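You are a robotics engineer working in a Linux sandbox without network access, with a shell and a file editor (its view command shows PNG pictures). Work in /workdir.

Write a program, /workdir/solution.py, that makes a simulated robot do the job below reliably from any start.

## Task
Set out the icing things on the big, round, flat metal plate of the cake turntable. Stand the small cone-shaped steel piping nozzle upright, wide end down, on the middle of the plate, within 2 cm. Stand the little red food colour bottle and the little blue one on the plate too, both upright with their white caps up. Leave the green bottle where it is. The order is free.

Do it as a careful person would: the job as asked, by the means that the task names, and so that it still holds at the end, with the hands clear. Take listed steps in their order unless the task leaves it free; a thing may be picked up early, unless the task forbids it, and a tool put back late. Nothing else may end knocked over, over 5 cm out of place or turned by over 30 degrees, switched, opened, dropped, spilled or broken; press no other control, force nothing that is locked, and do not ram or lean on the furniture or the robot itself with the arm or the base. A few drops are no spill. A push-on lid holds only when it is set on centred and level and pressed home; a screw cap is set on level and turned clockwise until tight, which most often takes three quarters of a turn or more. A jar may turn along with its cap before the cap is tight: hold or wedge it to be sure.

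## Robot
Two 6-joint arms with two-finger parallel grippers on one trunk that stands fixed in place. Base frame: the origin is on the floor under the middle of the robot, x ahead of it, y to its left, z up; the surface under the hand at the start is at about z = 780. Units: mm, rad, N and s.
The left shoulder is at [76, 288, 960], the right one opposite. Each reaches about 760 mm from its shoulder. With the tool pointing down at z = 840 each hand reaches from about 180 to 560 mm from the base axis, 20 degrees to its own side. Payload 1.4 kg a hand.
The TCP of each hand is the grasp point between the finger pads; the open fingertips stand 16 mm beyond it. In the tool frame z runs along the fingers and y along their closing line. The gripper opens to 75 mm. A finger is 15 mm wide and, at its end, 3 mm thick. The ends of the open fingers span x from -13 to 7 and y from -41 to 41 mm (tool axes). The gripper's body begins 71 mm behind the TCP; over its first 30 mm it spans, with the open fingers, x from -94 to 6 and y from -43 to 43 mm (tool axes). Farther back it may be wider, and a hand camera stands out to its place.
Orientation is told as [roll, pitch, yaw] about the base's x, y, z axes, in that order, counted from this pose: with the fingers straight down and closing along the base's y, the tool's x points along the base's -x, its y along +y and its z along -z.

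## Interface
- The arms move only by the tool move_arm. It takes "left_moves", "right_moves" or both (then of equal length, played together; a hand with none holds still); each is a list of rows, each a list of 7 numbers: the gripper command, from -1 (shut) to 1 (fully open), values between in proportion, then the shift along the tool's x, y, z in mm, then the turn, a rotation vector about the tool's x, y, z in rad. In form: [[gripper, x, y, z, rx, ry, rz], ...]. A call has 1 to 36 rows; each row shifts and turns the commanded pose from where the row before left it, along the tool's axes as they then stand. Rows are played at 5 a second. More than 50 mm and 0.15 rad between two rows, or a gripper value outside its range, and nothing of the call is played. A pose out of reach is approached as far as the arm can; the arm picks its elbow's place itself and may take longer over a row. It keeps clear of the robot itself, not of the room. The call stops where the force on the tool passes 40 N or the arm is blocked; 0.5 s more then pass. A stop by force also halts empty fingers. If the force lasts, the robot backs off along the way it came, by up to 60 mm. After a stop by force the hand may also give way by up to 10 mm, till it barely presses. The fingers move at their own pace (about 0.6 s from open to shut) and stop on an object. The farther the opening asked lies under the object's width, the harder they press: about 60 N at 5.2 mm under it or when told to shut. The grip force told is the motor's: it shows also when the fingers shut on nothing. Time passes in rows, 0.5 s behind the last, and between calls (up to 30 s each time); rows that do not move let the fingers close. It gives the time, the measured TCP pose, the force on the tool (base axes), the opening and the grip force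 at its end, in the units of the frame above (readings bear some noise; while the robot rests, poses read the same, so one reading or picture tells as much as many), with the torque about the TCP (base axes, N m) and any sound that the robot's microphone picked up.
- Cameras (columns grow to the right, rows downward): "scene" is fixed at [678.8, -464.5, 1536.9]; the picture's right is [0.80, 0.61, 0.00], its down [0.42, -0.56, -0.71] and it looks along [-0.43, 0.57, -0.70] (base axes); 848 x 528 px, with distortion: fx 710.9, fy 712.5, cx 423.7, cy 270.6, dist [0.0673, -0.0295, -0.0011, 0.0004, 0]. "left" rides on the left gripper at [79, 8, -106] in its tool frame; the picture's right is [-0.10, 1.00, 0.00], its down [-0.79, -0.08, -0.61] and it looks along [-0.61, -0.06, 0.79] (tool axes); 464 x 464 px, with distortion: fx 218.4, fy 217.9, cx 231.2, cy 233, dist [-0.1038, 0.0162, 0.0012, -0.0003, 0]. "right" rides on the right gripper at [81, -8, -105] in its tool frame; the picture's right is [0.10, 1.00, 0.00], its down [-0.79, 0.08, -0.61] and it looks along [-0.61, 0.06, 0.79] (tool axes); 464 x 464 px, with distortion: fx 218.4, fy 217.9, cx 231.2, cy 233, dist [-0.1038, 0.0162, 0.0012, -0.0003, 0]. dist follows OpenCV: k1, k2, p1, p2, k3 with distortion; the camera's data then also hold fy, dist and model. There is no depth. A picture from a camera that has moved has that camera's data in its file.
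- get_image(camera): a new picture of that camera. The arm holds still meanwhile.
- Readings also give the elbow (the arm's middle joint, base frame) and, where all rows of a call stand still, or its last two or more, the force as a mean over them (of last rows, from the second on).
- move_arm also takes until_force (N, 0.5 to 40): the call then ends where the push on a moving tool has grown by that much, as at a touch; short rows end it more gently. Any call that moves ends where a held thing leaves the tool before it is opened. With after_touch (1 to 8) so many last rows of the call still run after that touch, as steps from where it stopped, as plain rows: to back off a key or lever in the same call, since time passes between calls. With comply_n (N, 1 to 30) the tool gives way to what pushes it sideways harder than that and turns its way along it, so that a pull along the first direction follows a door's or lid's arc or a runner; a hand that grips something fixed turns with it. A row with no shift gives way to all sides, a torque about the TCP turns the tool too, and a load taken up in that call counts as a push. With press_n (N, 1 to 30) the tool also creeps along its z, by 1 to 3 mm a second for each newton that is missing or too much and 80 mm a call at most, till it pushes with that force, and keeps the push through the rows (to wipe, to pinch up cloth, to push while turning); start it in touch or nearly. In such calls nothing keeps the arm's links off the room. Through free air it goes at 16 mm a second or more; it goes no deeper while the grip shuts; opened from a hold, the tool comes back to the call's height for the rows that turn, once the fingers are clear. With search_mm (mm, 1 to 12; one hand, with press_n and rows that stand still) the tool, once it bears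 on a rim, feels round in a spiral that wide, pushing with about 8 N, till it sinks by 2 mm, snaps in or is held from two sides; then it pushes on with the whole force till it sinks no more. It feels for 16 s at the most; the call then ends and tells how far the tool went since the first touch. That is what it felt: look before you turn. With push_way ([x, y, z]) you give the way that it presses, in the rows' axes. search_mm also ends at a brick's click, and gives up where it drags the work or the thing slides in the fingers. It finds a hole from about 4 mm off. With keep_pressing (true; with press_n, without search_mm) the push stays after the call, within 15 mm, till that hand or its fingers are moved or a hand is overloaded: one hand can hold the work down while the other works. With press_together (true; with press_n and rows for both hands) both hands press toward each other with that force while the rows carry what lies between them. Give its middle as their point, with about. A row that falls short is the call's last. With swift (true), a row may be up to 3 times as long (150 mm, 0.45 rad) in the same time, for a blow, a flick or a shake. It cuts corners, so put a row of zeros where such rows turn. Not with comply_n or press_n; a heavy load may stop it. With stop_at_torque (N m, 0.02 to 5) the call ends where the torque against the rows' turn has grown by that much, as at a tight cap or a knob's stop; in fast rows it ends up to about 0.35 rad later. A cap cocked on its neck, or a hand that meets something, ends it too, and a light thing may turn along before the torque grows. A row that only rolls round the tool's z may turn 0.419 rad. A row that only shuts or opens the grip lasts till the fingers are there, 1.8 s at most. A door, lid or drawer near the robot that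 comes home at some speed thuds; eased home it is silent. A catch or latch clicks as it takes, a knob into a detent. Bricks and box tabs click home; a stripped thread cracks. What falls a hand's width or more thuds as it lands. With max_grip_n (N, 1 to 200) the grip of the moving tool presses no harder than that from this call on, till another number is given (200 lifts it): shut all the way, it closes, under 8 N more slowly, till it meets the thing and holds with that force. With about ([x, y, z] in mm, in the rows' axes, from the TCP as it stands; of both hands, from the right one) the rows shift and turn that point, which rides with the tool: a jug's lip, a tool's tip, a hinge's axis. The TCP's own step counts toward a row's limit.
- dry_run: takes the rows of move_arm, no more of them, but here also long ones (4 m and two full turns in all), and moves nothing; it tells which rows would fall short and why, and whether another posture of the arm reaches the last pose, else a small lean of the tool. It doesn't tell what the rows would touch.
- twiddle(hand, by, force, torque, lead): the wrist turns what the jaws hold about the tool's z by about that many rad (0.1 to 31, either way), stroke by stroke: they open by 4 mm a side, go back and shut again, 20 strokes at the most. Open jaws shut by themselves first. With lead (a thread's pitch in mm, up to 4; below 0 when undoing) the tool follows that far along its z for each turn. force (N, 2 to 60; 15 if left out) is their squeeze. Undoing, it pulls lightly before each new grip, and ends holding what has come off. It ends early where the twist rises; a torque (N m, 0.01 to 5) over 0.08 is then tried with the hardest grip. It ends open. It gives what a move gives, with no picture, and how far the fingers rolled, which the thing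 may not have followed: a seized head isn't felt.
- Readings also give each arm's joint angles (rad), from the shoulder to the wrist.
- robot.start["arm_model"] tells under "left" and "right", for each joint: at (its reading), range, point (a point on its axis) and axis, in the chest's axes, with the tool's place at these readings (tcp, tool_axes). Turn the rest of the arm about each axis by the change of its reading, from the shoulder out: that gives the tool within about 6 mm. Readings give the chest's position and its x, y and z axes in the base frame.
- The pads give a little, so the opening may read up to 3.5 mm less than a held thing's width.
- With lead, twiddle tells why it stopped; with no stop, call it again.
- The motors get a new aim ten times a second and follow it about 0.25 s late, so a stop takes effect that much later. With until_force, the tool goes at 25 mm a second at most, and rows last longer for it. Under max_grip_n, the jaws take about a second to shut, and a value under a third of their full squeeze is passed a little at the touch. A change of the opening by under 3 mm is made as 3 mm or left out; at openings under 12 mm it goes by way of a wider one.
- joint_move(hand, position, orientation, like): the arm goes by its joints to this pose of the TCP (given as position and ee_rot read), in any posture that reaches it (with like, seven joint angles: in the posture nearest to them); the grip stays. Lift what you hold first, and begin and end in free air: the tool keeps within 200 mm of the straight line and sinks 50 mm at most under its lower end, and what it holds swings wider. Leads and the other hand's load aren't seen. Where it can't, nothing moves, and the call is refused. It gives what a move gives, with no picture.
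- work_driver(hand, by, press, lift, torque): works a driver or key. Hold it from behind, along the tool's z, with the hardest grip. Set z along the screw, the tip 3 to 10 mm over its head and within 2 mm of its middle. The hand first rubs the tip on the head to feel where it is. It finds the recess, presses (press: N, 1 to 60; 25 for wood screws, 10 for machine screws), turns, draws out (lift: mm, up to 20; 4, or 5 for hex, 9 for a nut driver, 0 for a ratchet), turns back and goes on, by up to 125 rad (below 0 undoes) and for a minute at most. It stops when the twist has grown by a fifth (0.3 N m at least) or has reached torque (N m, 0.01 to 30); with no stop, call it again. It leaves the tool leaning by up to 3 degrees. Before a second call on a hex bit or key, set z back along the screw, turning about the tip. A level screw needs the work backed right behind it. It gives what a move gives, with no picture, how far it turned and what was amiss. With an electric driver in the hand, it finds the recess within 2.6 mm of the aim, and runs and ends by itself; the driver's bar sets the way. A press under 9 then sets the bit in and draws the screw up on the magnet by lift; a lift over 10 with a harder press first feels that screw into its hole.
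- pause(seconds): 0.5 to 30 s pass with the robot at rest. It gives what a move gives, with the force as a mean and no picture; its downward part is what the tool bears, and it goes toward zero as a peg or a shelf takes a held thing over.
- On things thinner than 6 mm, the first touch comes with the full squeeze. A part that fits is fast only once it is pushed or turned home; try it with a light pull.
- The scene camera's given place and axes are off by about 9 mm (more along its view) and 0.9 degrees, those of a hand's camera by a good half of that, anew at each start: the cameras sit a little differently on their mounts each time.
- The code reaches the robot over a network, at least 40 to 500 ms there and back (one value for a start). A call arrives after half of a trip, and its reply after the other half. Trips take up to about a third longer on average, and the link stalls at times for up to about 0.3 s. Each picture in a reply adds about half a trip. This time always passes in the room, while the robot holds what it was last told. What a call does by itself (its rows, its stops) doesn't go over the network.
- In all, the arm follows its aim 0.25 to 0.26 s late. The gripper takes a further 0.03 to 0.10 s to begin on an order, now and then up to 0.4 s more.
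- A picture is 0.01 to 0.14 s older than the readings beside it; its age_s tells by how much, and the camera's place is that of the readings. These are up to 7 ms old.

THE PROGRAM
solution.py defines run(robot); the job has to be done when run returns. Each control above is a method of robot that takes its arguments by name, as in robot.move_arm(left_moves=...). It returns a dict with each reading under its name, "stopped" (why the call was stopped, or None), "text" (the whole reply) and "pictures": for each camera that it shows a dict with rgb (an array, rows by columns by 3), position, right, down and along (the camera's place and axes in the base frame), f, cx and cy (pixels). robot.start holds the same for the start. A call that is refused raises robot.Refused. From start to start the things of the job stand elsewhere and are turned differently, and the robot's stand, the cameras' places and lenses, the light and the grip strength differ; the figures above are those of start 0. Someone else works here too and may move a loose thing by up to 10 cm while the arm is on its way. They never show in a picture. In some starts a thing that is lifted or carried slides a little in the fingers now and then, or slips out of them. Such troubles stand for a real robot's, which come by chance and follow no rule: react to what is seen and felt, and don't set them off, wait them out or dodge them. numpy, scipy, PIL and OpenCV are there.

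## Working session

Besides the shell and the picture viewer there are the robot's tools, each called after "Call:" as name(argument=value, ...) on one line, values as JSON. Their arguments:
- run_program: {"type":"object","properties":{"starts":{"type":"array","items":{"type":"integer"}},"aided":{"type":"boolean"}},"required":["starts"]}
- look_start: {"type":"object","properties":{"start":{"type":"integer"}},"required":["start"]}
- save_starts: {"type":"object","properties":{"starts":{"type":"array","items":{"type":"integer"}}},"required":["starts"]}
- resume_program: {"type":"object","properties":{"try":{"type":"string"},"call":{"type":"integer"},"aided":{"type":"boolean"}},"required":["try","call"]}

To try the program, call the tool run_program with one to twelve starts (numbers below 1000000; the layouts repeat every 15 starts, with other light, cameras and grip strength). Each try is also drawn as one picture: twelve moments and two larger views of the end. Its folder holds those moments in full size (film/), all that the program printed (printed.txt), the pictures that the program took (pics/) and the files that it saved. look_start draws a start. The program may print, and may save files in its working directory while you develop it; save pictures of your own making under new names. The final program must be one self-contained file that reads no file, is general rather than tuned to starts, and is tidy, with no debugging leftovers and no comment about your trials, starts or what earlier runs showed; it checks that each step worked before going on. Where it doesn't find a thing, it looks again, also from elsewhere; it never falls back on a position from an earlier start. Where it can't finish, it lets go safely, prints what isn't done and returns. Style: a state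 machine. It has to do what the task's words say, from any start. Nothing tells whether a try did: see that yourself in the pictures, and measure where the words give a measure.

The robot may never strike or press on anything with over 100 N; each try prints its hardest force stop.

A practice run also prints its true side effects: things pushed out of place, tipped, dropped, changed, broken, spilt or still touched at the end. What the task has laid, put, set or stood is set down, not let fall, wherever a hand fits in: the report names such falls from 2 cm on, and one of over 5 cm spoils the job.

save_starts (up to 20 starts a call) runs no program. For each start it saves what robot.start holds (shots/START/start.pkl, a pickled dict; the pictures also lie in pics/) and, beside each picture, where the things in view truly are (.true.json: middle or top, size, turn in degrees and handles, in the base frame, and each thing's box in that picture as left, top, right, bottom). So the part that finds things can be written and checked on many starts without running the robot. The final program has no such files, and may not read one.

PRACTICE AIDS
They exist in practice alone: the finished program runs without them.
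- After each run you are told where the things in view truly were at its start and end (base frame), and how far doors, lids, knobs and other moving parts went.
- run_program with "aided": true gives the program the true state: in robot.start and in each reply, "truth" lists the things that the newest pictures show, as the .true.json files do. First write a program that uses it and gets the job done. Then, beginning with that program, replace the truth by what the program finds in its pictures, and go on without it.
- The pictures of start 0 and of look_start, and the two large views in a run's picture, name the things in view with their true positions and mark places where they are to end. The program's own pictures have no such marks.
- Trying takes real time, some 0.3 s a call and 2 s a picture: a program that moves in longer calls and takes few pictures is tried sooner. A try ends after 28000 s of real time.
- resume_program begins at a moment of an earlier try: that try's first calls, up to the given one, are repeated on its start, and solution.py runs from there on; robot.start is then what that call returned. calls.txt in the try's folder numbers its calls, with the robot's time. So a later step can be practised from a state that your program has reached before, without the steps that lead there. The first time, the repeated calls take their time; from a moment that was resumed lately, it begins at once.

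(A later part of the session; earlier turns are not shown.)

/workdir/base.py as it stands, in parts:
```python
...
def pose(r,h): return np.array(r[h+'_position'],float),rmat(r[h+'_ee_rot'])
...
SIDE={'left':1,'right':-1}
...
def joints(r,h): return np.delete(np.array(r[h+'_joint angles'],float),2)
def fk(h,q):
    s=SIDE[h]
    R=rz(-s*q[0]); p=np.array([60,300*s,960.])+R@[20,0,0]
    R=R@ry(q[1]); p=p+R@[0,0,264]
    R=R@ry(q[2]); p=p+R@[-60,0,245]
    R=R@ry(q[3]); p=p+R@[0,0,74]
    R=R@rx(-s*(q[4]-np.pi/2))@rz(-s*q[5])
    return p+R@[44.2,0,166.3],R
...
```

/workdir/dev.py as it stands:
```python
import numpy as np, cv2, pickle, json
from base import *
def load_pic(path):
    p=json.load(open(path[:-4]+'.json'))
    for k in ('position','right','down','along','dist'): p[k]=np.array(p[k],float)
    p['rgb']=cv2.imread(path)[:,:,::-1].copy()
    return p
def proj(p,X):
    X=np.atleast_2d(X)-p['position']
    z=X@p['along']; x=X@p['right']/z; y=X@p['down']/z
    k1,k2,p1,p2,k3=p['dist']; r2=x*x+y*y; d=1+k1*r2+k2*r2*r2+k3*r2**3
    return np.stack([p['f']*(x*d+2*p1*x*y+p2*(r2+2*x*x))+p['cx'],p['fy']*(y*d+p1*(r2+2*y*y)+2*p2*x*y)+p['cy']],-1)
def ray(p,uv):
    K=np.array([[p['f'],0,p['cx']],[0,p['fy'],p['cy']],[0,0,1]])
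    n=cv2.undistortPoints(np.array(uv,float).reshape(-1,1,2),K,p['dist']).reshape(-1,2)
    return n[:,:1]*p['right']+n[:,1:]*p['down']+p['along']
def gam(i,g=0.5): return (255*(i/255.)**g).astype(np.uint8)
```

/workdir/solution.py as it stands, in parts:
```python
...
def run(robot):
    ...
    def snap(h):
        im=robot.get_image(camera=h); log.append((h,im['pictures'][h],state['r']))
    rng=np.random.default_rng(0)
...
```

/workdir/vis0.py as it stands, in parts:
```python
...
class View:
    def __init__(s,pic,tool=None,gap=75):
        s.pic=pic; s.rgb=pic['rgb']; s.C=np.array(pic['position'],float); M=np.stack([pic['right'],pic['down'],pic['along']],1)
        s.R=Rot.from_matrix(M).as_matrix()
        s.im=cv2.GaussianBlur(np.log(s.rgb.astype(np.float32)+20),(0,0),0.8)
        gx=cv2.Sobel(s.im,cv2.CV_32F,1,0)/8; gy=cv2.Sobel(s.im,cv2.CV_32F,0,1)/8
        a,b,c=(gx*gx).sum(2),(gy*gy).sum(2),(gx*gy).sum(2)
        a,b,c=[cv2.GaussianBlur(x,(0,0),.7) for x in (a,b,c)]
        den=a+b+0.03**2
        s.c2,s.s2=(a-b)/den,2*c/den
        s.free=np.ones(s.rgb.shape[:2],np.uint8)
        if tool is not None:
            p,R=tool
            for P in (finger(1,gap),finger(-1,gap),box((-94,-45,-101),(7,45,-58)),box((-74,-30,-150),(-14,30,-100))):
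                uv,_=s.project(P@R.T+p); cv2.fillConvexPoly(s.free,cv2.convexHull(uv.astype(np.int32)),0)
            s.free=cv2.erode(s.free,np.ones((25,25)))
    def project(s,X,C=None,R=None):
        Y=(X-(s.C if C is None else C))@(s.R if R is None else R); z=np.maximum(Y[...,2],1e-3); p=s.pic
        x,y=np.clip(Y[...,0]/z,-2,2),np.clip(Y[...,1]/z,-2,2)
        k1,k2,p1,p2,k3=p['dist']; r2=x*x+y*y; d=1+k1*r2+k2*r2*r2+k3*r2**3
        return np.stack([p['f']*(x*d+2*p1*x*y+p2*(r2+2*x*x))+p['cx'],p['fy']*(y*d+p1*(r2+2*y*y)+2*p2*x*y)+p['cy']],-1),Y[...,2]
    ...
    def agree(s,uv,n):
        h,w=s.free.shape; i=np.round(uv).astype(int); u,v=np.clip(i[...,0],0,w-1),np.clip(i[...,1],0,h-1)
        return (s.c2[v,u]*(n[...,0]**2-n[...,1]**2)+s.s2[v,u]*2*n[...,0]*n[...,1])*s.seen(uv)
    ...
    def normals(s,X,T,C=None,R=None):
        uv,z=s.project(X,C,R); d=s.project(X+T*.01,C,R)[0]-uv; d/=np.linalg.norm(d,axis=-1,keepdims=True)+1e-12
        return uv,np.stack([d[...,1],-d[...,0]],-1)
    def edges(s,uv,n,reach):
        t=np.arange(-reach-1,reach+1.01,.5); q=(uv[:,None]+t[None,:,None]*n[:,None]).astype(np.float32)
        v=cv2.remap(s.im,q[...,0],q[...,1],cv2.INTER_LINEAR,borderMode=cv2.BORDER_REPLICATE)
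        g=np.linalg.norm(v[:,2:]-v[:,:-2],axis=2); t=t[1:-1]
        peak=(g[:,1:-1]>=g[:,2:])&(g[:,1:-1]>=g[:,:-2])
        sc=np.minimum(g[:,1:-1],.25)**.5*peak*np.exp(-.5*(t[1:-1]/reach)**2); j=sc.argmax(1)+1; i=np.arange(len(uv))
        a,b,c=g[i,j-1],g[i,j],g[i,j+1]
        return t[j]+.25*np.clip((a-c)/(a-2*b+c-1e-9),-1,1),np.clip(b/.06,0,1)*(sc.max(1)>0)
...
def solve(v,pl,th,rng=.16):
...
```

View /workdir/v/c13.png

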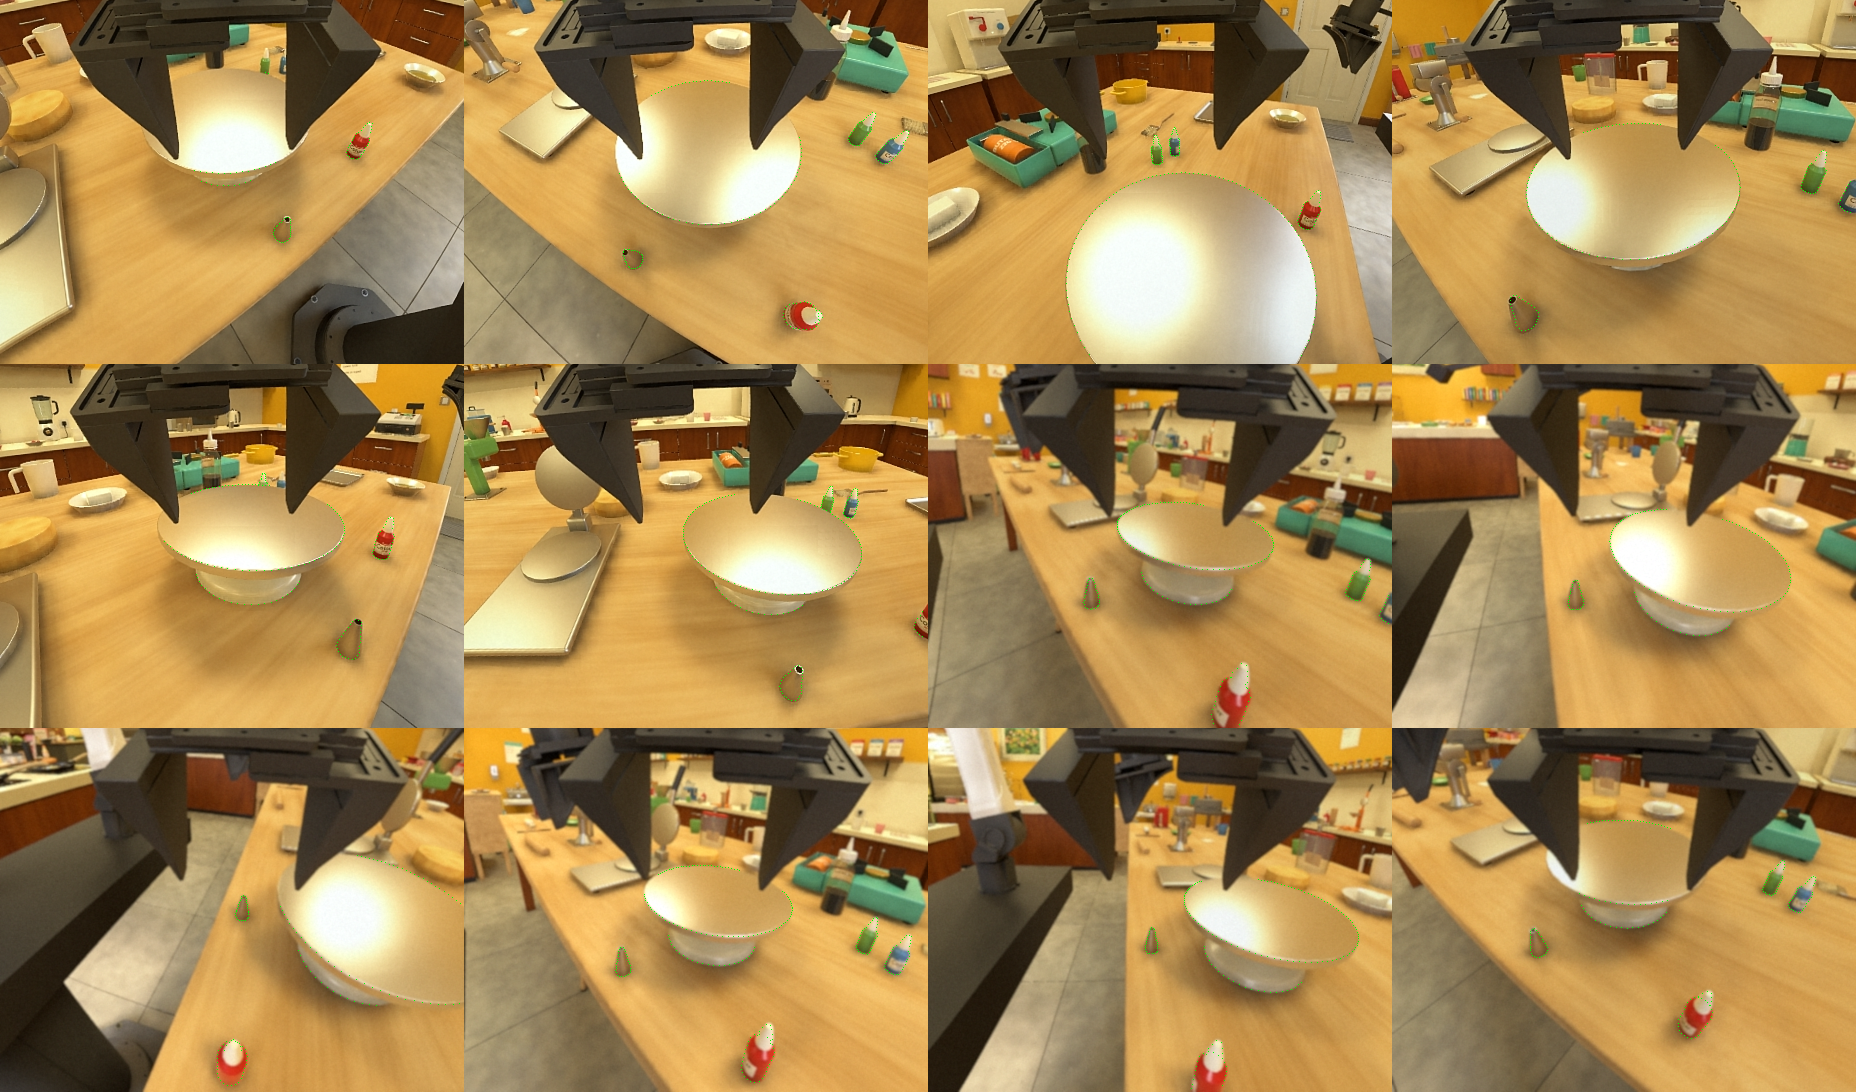

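```bash
cd /workdir; cat > calib1.py <<'E'
from vis0 import *
np.set_printoptions(suppress=True,linewidth=150)
res=pickle.load(open('calib.pkl','rb'))
def grav(h,q):
    # lever arms (mm) of a few masses about joints 2,3,4
    a1=q[1];a2=q[1]+q[2];a3=a2+q[3]
    e=264*np.sin(a1); w=-60*np.cos(a2)+245*np.sin(a2); t=np.sin(a3)*150
    return np.array([0,(e*3+w*1.8+t*.9)/1000,(w*1.8+t*.9)/1000,t*.9/1000,np.sin(a3)*0+np.cos(a3)*np.cos(q[4])*.05,0])
for s in res:
    for h in SIDE:
        D=[x for x in res[s] if x[0]==h and x[6]>.6]
        for model in ('joints','joints+mount','+sag'):
            def f(x,prior=True):
                out=[]
                for _,r,C0,R0,C,R,sc in D:
                    q=joints(r,h); p,Rt=fk(h,q); c=Rt.T@(C0-p); M=Rt.T@R0
                    dq=x[:6]/300
                    if model=='+sag': dq=dq+grav(h,q)*np.r_[0,x[12:15],0,0]/300
                    p2,R2=fk(h,q+dq)
                    if model!='joints': c=c+x[6:9]; M=M@Rot.from_rotvec(x[9:12]/300).as_matrix()
                    out.append(np.r_[p2+R2@c-C,Rot.from_matrix(R2@M@R.T).as_rotvec()*300])
                out=np.array(out)
                return np.r_[out.ravel(),x[:6]/15,x[6:9]/3,x[9:12]/2,x[12:]/10] if prior else out
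            x=least_squares(f,np.zeros(15),loss='soft_l1').x; o=f(x,False)
            print(s,h,model,'rms',o.std(0).round(1),'dq deg',np.degrees(x[:6]/300).round(1),'mount',x[6:9].round(1),np.degrees(x[9:12]/300).round(1),'sag',np.degrees(x[12:]/300).round(1))
E
python3 calib1.py
```

```text
3 left joints rms [1.3 3.4 1.8 0.7 0.7 0.9] dq deg [-0.1 -1.1 -0.6  1.5 -1.  -3.5] mount [0. 0. 0.] [0. 0. 0.] sag [0. 0. 0.]
3 left joints+mount rms [1.1 1.  1.3 0.7 0.6 0.9] dq deg [-0.   0.1 -0.4 -0.2 -1.1 -3.4] mount [  2.3  -0.8 -11.9] [ 0.2 -0.   0.1] sag [0. 0. 0.]
3 left +sag rms [1.1 1.  1.3 0.7 0.6 0.9] dq deg [ 0.   0.  -0.2 -0.2 -1.1 -3.3] mount [  2.3  -0.7 -11.9] [ 0.2 -0.   0.1] sag [ 0.1 -0.4 -0.1]
3 right joints rms [2.1 4.3 3.3 2.4 1.5 1.5] dq deg [-1.7  2.9 -2.7  2.7 -1.6  3. ] mount [0. 0. 0.] [0. 0. 0.] sag [0. 0. 0.]
3 right joints+mount rms [1.  3.  1.8 1.6 0.8 1.5] dq deg [-0.9  0.4 -0.2  2.6 -0.2  3.1] mount [-6.7 -3.1  9.5] [0.2 0.4 1.1] sag [0. 0. 0.]
3 right +sag rms [1.1 3.  1.5 1.6 0.8 1.5] dq deg [-1.   1.  -0.5  2.7 -0.3  3.2] mount [-6.6 -3.2  8.5] [0.1 0.3 1. ] sag [-0.5  0.5 -3.1]
2 left joints rms [5.2 2.7 1.4 4.4 3.5 1.1] dq deg [-0.  -0.1 -1.   1.6  2.5  1.3] mount [0. 0. 0.] [0. 0. 0.] sag [0. 0. 0.]
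2 left joints+mount rms [3.8 1.6 1.3 4.4 3.6 1.1] dq deg [ 0.5  0.4 -0.3  0.6  2.2  1.5] mount [-1.   3.9 -5.6] [-0.2  0.5  0.1] sag [0. 0. 0.]
2 left +sag rms [3.8 1.6 1.2 4.3 3.7 1.1] dq deg [ 0.5  0.6 -0.2  0.6  2.2  1.5] mount [-0.9  3.9 -5.6] [-0.3  0.6  0.1] sag [-0.3 -0.3  1. ]
2 right joints rms [ 5.2  7.7  3.9  1.4  0.9 13.8] dq deg [ 1.6 -1.5  2.5 -4.3  1.5  5.5] mount [0. 0. 0.] [0. 0. 0.] sag [0. 0. 0.]
2 right joints+mount rms [ 5.3  7.4  4.4  1.3  0.9 13.8] dq deg [ 1.4 -2.   2.4 -3.6  1.4  5.4] mount [1.  2.9 4.2] [-0.  0. -0.] sag [0. 0. 0.]
2 right +sag rms [ 5.3  7.4  3.5  1.4  0.9 13.7] dq deg [ 1.4 -2.8  1.9 -3.4  1.4  5.3] mount [1.8 2.8 5.6] [-0.  -0.  -0.1] sag [ 1.1 -0.1  6.3]
13 left joints rms [2.6 2.7 2.5 3.9 1.6 1.3] dq deg [-0.5  0.5 -1.4  2.6 -0.6  0.9] mount [0. 0. 0.] [0. 0. 0.] sag [0. 0. 0.]
13 left joints+mount rms [1.5 1.6 2.4 2.5 1.4 1.2] dq deg [-0.4  0.5 -0.5  0.8 -0.5  0.8] mount [ 0.4 -0.  -5.8] [1.2 0.2 0.1] sag [0. 0. 0.]
13 left +sag rms [1.5 1.6 2.2 2.4 1.3 1.2] dq deg [-0.4  0.9 -0.2  0.9 -0.6  0.8] mount [ 0.4 -0.  -5.7] [1.  0.3 0.2] sag [-0.5 -1.   2.3]
13 right joints rms [1.6 2.7 0.9 1.7 2.1 0.9] dq deg [ 0.1  0.5 -1.3  2.6 -1.7 -3.4] mount [0. 0. 0.] [0. 0. 0.] sag [0. 0. 0.]
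13 right joints+mount rms [1.1 1.2 1.  1.1 0.8 0.9] dq deg [-0.5  0.2  0.   0.8 -1.7 -3.9] mount [-0.6  4.3 -4.7] [0.9 0.3 0. ] sag [0. 0. 0.]
13 right +sag rms [1.1 1.2 0.8 1.2 0.8 0.9] dq deg [-0.5 -0.4 -0.8  0.8 -1.7 -3.9] mount [-0.4  4.3 -4. ] [0.9 0.3 0. ] sag [0.6 1.4 1.4]
```

```bash
cd /workdir; cat > fing0.py <<'E'
from vis0 import *
np.set_printoptions(suppress=True,linewidth=150)
V=[]
def add(pic,r,h,tag):
    c=dict(pic); p,R=pose(r,h)
    for k in ('right','down','along'): c[k]=R.T@c[k]
    c['position']=R.T@(c['position']-p); v=View(c); v.gap=r[h+'_finger_gap']; v.tag=tag; V.append(v)
for s in range(20):
    d=pickle.load(open(f'shots/{s}/start.pkl','rb'))
    for h in SIDE: add(d['pictures'][h],d,h,(s,h))
L=pickle.load(open('runs/002_start1/log.pkl','rb'))
add(L[-1]['pictures']['left'],L[-2],'left',(1,'left'))
P0=np.array([(5,21,-47),(5,12,-22),(5,6.5,-7),(5,2.5,15),(5,0,16),(-7,0,16),(-13,0,11),(-30,0,-8),(-48,0,-26)],float)
NS=[5,4,6,1,2,2,5,4]
def model(P,gap):
    X=[];T=[]
    for s in (1,-1):
        Q=P*[1,s,1]+[0,s*gap/2,0]
        for i,n in enumerate(NS):
            for t in (np.arange(n)+.5)/n: X.append(Q[i]+t*(Q[i+1]-Q[i])); T.append(Q[i+1]-Q[i])
    return np.array(X),np.array(T)
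tags=sorted({v.tag for v in V}); M={t:np.zeros(6) for t in tags}
def cam(v,m): return v.C+m[:3],v.R@Rot.from_rotvec(m[3:]/300).as_matrix()
for v in V[:40]:
    X,T=model(P0,v.gap); uv,n=v.normals(X,T)
    g=np.stack(np.meshgrid(np.arange(-14,15,1.),np.arange(-14,15,1.),np.arange(-18,19,2.)),-1).reshape(-1,3)@v.R.T
    sc=v.agree(v.project(X[None]-g[:,None])[0],n[None]).mean(1); M[v.tag][:3]=g[sc.argmax()]; v.sc=sc.max()
V[40].sc=1
print(np.round([v.sc for v in V],2))
P=P0.copy()
for reach in (4,3,2,2):
    obs=[]
    for v in V:
        X,T=model(P,v.gap); uv,n=v.normals(X,T,*cam(v,M[v.tag])); d,w=v.edges(uv,n,reach); obs.append((uv+d[:,None]*n,n,w*(v.sc>.45)))
    def f(x):
        Pp=x[:27].reshape(9,3); o=[((Pp-P0)/np.array([[2,3,.3]]*3+[[1,2,.5],[1,.2,.3],[3,.2,.5]]+[[2,.2,3]]*3)).ravel()*3]
        m=x[27:].reshape(-1,6); o.append((m/[4,4,4,1.5,1.5,1.5]).ravel()); mod={}
        for v,(tg,n,w) in zip(V,obs):
            if v.gap not in mod: mod[v.gap]=model(Pp,v.gap)[0]
            r=w*((v.project(mod[v.gap],*cam(v,m[tags.index(v.tag)]))[0]-tg)*n).sum(1)
            o.append(np.sign(r)*np.sqrt(np.log1p((r/.7)**2)))
        return np.concatenate(o)
    x=least_squares(f,np.r_[P.ravel(),np.concatenate([M[t] for t in tags])],max_nfev=6).x
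    P=x[:27].reshape(9,3); M=dict(zip(tags,x[27:].reshape(-1,6)))
print(P.round(1)); A=np.array(list(M.values())); print(A.mean(0).round(1),A.std(0).round(1))
print('in cam axes',np.array([M[v.tag][:3]@v.R for v in V]).std(0))
for t in [(3,'left'),(3,'right'),(2,'left'),(2,'right'),(13,'left'),(13,'right')]: print(t,M[t].round(1))
ims=[]
for v in [V[i] for i in (1,4,5,9,40,22)]:
    uv=v.project(model(P,v.gap)[0],*cam(v,M[v.tag]))[0]
    im=cv2.resize(gam(v.rgb[180:330,80:380,::-1],.6),None,fx=2,fy=2,interpolation=cv2.INTER_CUBIC)
    for u in uv: cv2.circle(im,tuple(np.round((u-[80,180]+.5)*2-.5).astype(int)),1,(0,255,0),-1)
    ims.append(im)
cv2.imwrite('v/a.png',np.vstack([np.hstack(ims[i:i+2]) for i in (0,2,4)]))
E
time python3 fing0.py
```

```text
[0.96 0.94 0.93 0.96 0.94 0.92 0.92 0.95 0.91 0.94 0.93 0.94 0.93 0.93 0.95 0.95 0.92 0.97 0.95 0.92 0.93 0.95 0.93 0.91 0.94 0.94 0.97 0.92 0.96
 0.95 0.95 0.95 0.92 0.92 0.92 0.94 0.96 0.95 0.95 0.94 1.  ]
[[  5.4  21.2 -47. ]
 [  5.4  10.5 -22. ]
 [  3.7   6.7  -7.1]
 [  4.7   2.2  14.9]
 [  4.6  -0.1  16.1]
 [ -6.3  -0.1  16.3]
 [-13.3  -0.1  10.2]
 [-28.4   0.1  -9.9]
 [-43.6   0.3 -32.3]]
[-2.6  0.1  2.   0.1  0.4  0.5] [3.8 3.  5.1 0.8 0.7 1.3]
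in cam axes [3.17596617 2.56319178 5.84263207]
(3, 'left') [-2.9 -0.7 -6.5  0.3 -0.6 -1.1]
(3, 'right') [-7.1 -0.3  8.8 -0.5  0.5  2.1]
(2, 'left') [-4.3  5.6 -0.7 -0.5  1.4  1.9]
(2, 'right') [-4.8  1.8  9.6 -0.1  0.8  2.2]
(13, 'left') [-2.1  0.7 -1.4  2.1  0.4  0.8]
(13, 'right') [-2.3  4.6 -1.5  1.9  0.6  0.1]
real	0m29.548s
user	0m33.142s
sys	0m1.031s
```

View /workdir/v/a.png

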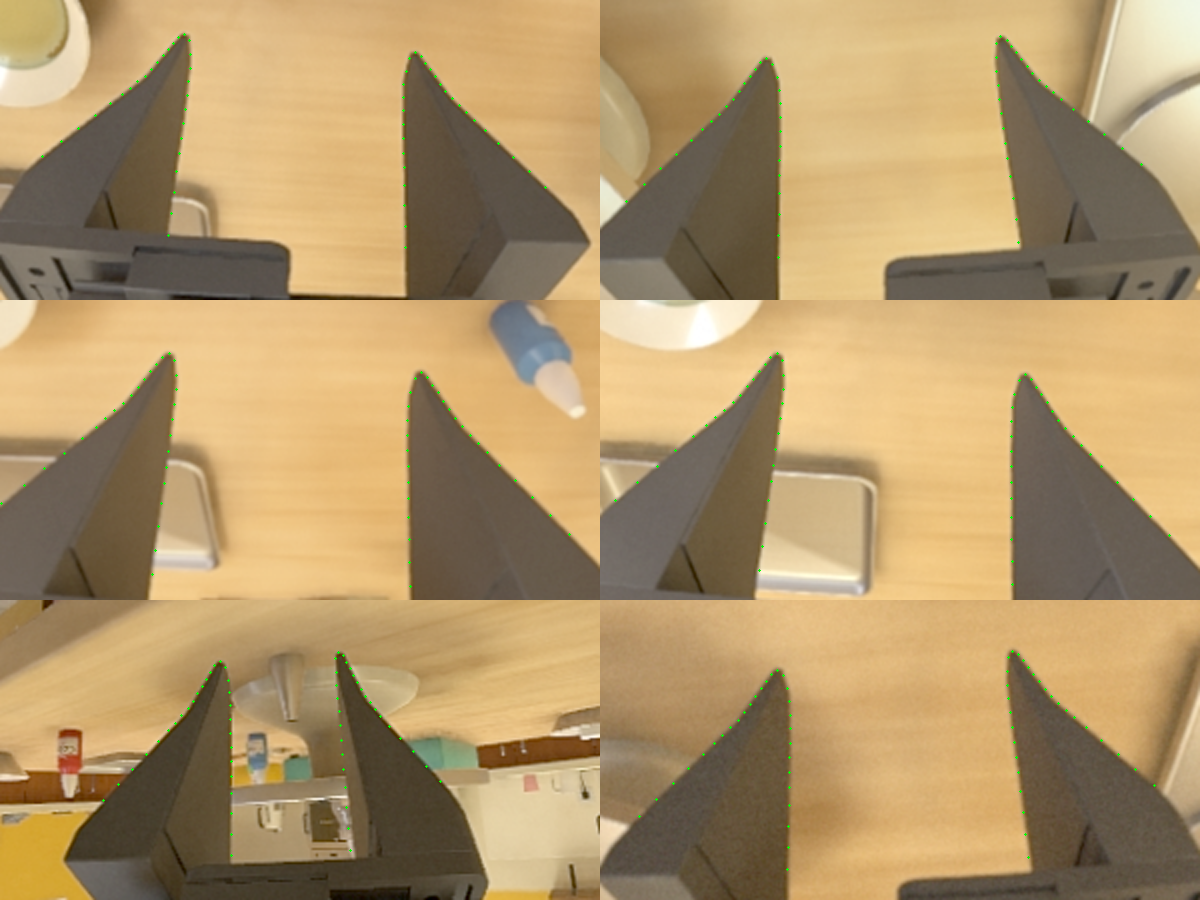

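```bash
cd /workdir; cat > col0.py <<'E'
from vis0 import *
np.set_printoptions(suppress=True,linewidth=150)
d=pickle.load(open('shots/3/start.pkl','rb')); c=d['pictures']['scene']
for uv,z in (((157,182),893),((704,182),893),((198,109),893),((662,109),893)):
    r=ray(c,uv)[0]; print(np.round(c['position']+r*(z-c['position'][2])/r[2]))
for uv in ((163,213),(701,214)):
    r=ray(c,uv)[0]; print(np.round(c['position']+r*(150-c['position'][0])/r[0]))
for s in range(20):
    d=pickle.load(open(f'shots/{s}/start.pkl','rb')); T=json.load(open(f'shots/{s}/pics/000_scene.true.json'))['things']
    im=d['pictures']['scene']['rgb'].astype(float)+8; o=[]
    F=np.stack([np.log(im[...,0]/im[...,1]),np.log(im[...,2]/im[...,1])],-1)
    for t in T:
        if t['name']=='food colour bottle' and 'box' in t:
            a,b,cc,e=t['box']; u=(a+cc)//2; v=int(b+.52*(e-b))
            if v<525: o.append(np.median(F[v-1:v+2,u-2:u+3].reshape(-1,2),0).round(2))
            if len(o)==1: w=np.median(F[max(0,b-20):e+20,a-30:cc+30].reshape(-1,2),0).round(2)
    print(s,'wood',w,*o)
E
python3 col0.py
```

```text
[ 215. -389.  893.]
[206. 427. 893.]
[  -9. -390.  893.]
[-18. 424. 893.]
[ 150. -431.  786.]
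[150. 470. 792.]
0 wood [ 0.27 -0.54] [ 1.42 -0.56] [-0.3   0.17]
1 wood [ 0.35 -0.6 ] [ 1.15 -0.45] [-0.16 -0.01]
2 wood [ 0.27 -0.54] [ 1.33 -0.58] [-0.27  0.06]
3 wood [ 0.3  -0.56] [ 1.41 -0.78] [-0.25 -0.01]
4 wood [ 0.22 -0.51] [ 1.01 -0.43] [-0.29  0.12] [-0.29 -0.87]
5 wood [ 0.09 -0.2 ] [ 1.33 -0.48] [-0.33  0.12]
6 wood [ 0.17 -0.41] [ 0.69 -0.23] [-0.23 -0.07] [-0.21 -0.96]
7 wood [ 0.3  -0.62] [ 1.41 -0.67] [-0.28  0.07]
8 wood [ 0.3  -0.64] [ 1.4 -0.6] [-0.28  0.14]
9 wood [ 0.28 -0.57] [ 1.29 -0.49] [-0.31  0.08] [-0.25 -0.84]
10 wood [ 0.26 -0.55] [0.83 0.02] [-0.31  0.29]
11 wood [ 0.15 -0.2 ] [ 1.4  -0.62] [-0.22  0.  ] [-0.18 -0.94]
12 wood [ 0.26 -0.51] [ 1.34 -0.49] [-0.32  0.04] [-0.27 -0.92]
13 wood [ 0.25 -0.57] [ 1.31 -0.62] [-0.12 -0.06] [-0.18 -0.88]
14 wood [ 0.06 -0.18] [ 1.21 -0.48] [-0.24 -0.04] [-0.25 -1.  ]
15 wood [ 0.27 -0.57] [ 1.41 -0.46] [-0.31  0.18]
16 wood [ 0.33 -0.58] [ 1.32 -0.69] [-0.16 -0.03]
17 wood [ 0.18 -0.37] [ 0.15 -0.37] [-0.23  0.  ]
18 wood [ 0.23 -0.51] [ 1.33 -0.58] [-0.31  0.03]
19 wood [ 0.24 -0.49] [ 1.15 -0.37] [-0.3  0.2] [-0.29 -0.7 ]
```

```bash
cd /workdir; python3 - <<'E'
from vis0 import *
def cam(s): return pickle.load(open(f'shots/{s}/start.pkl','rb'))['pictures']['scene']
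def tri(obs):
    A=np.zeros((3,3));b=np.zeros(3)
    for s,uv in obs:
        c=cam(s); r=ray(c,uv)[0]; r/=np.linalg.norm(r); M=np.eye(3)-np.outer(r,r); A+=M; b+=M@c['position']
    return np.round(np.linalg.solve(A,b))
print(tri([(3,(157,182)),(7,(56,298)),(17,(198,190)),(11,(298,162))]))
print(tri([(3,(163,213)),(7,(74,326)),(17,(205,222)),(11,(303,196))]))
print(tri([(3,(704,182)),(7,(534,135)),(14,(803,466)),(0,(505,128))]))
print(tri([(3,(701,214)),(7,(534,162)),(14,(783,498)),(0,(504,160))]))
E
```

```text
[ 170. -422.  859.]
[ 165. -426.  795.]
[ 75. 483. 841.]
[ 78. 490. 772.]
```

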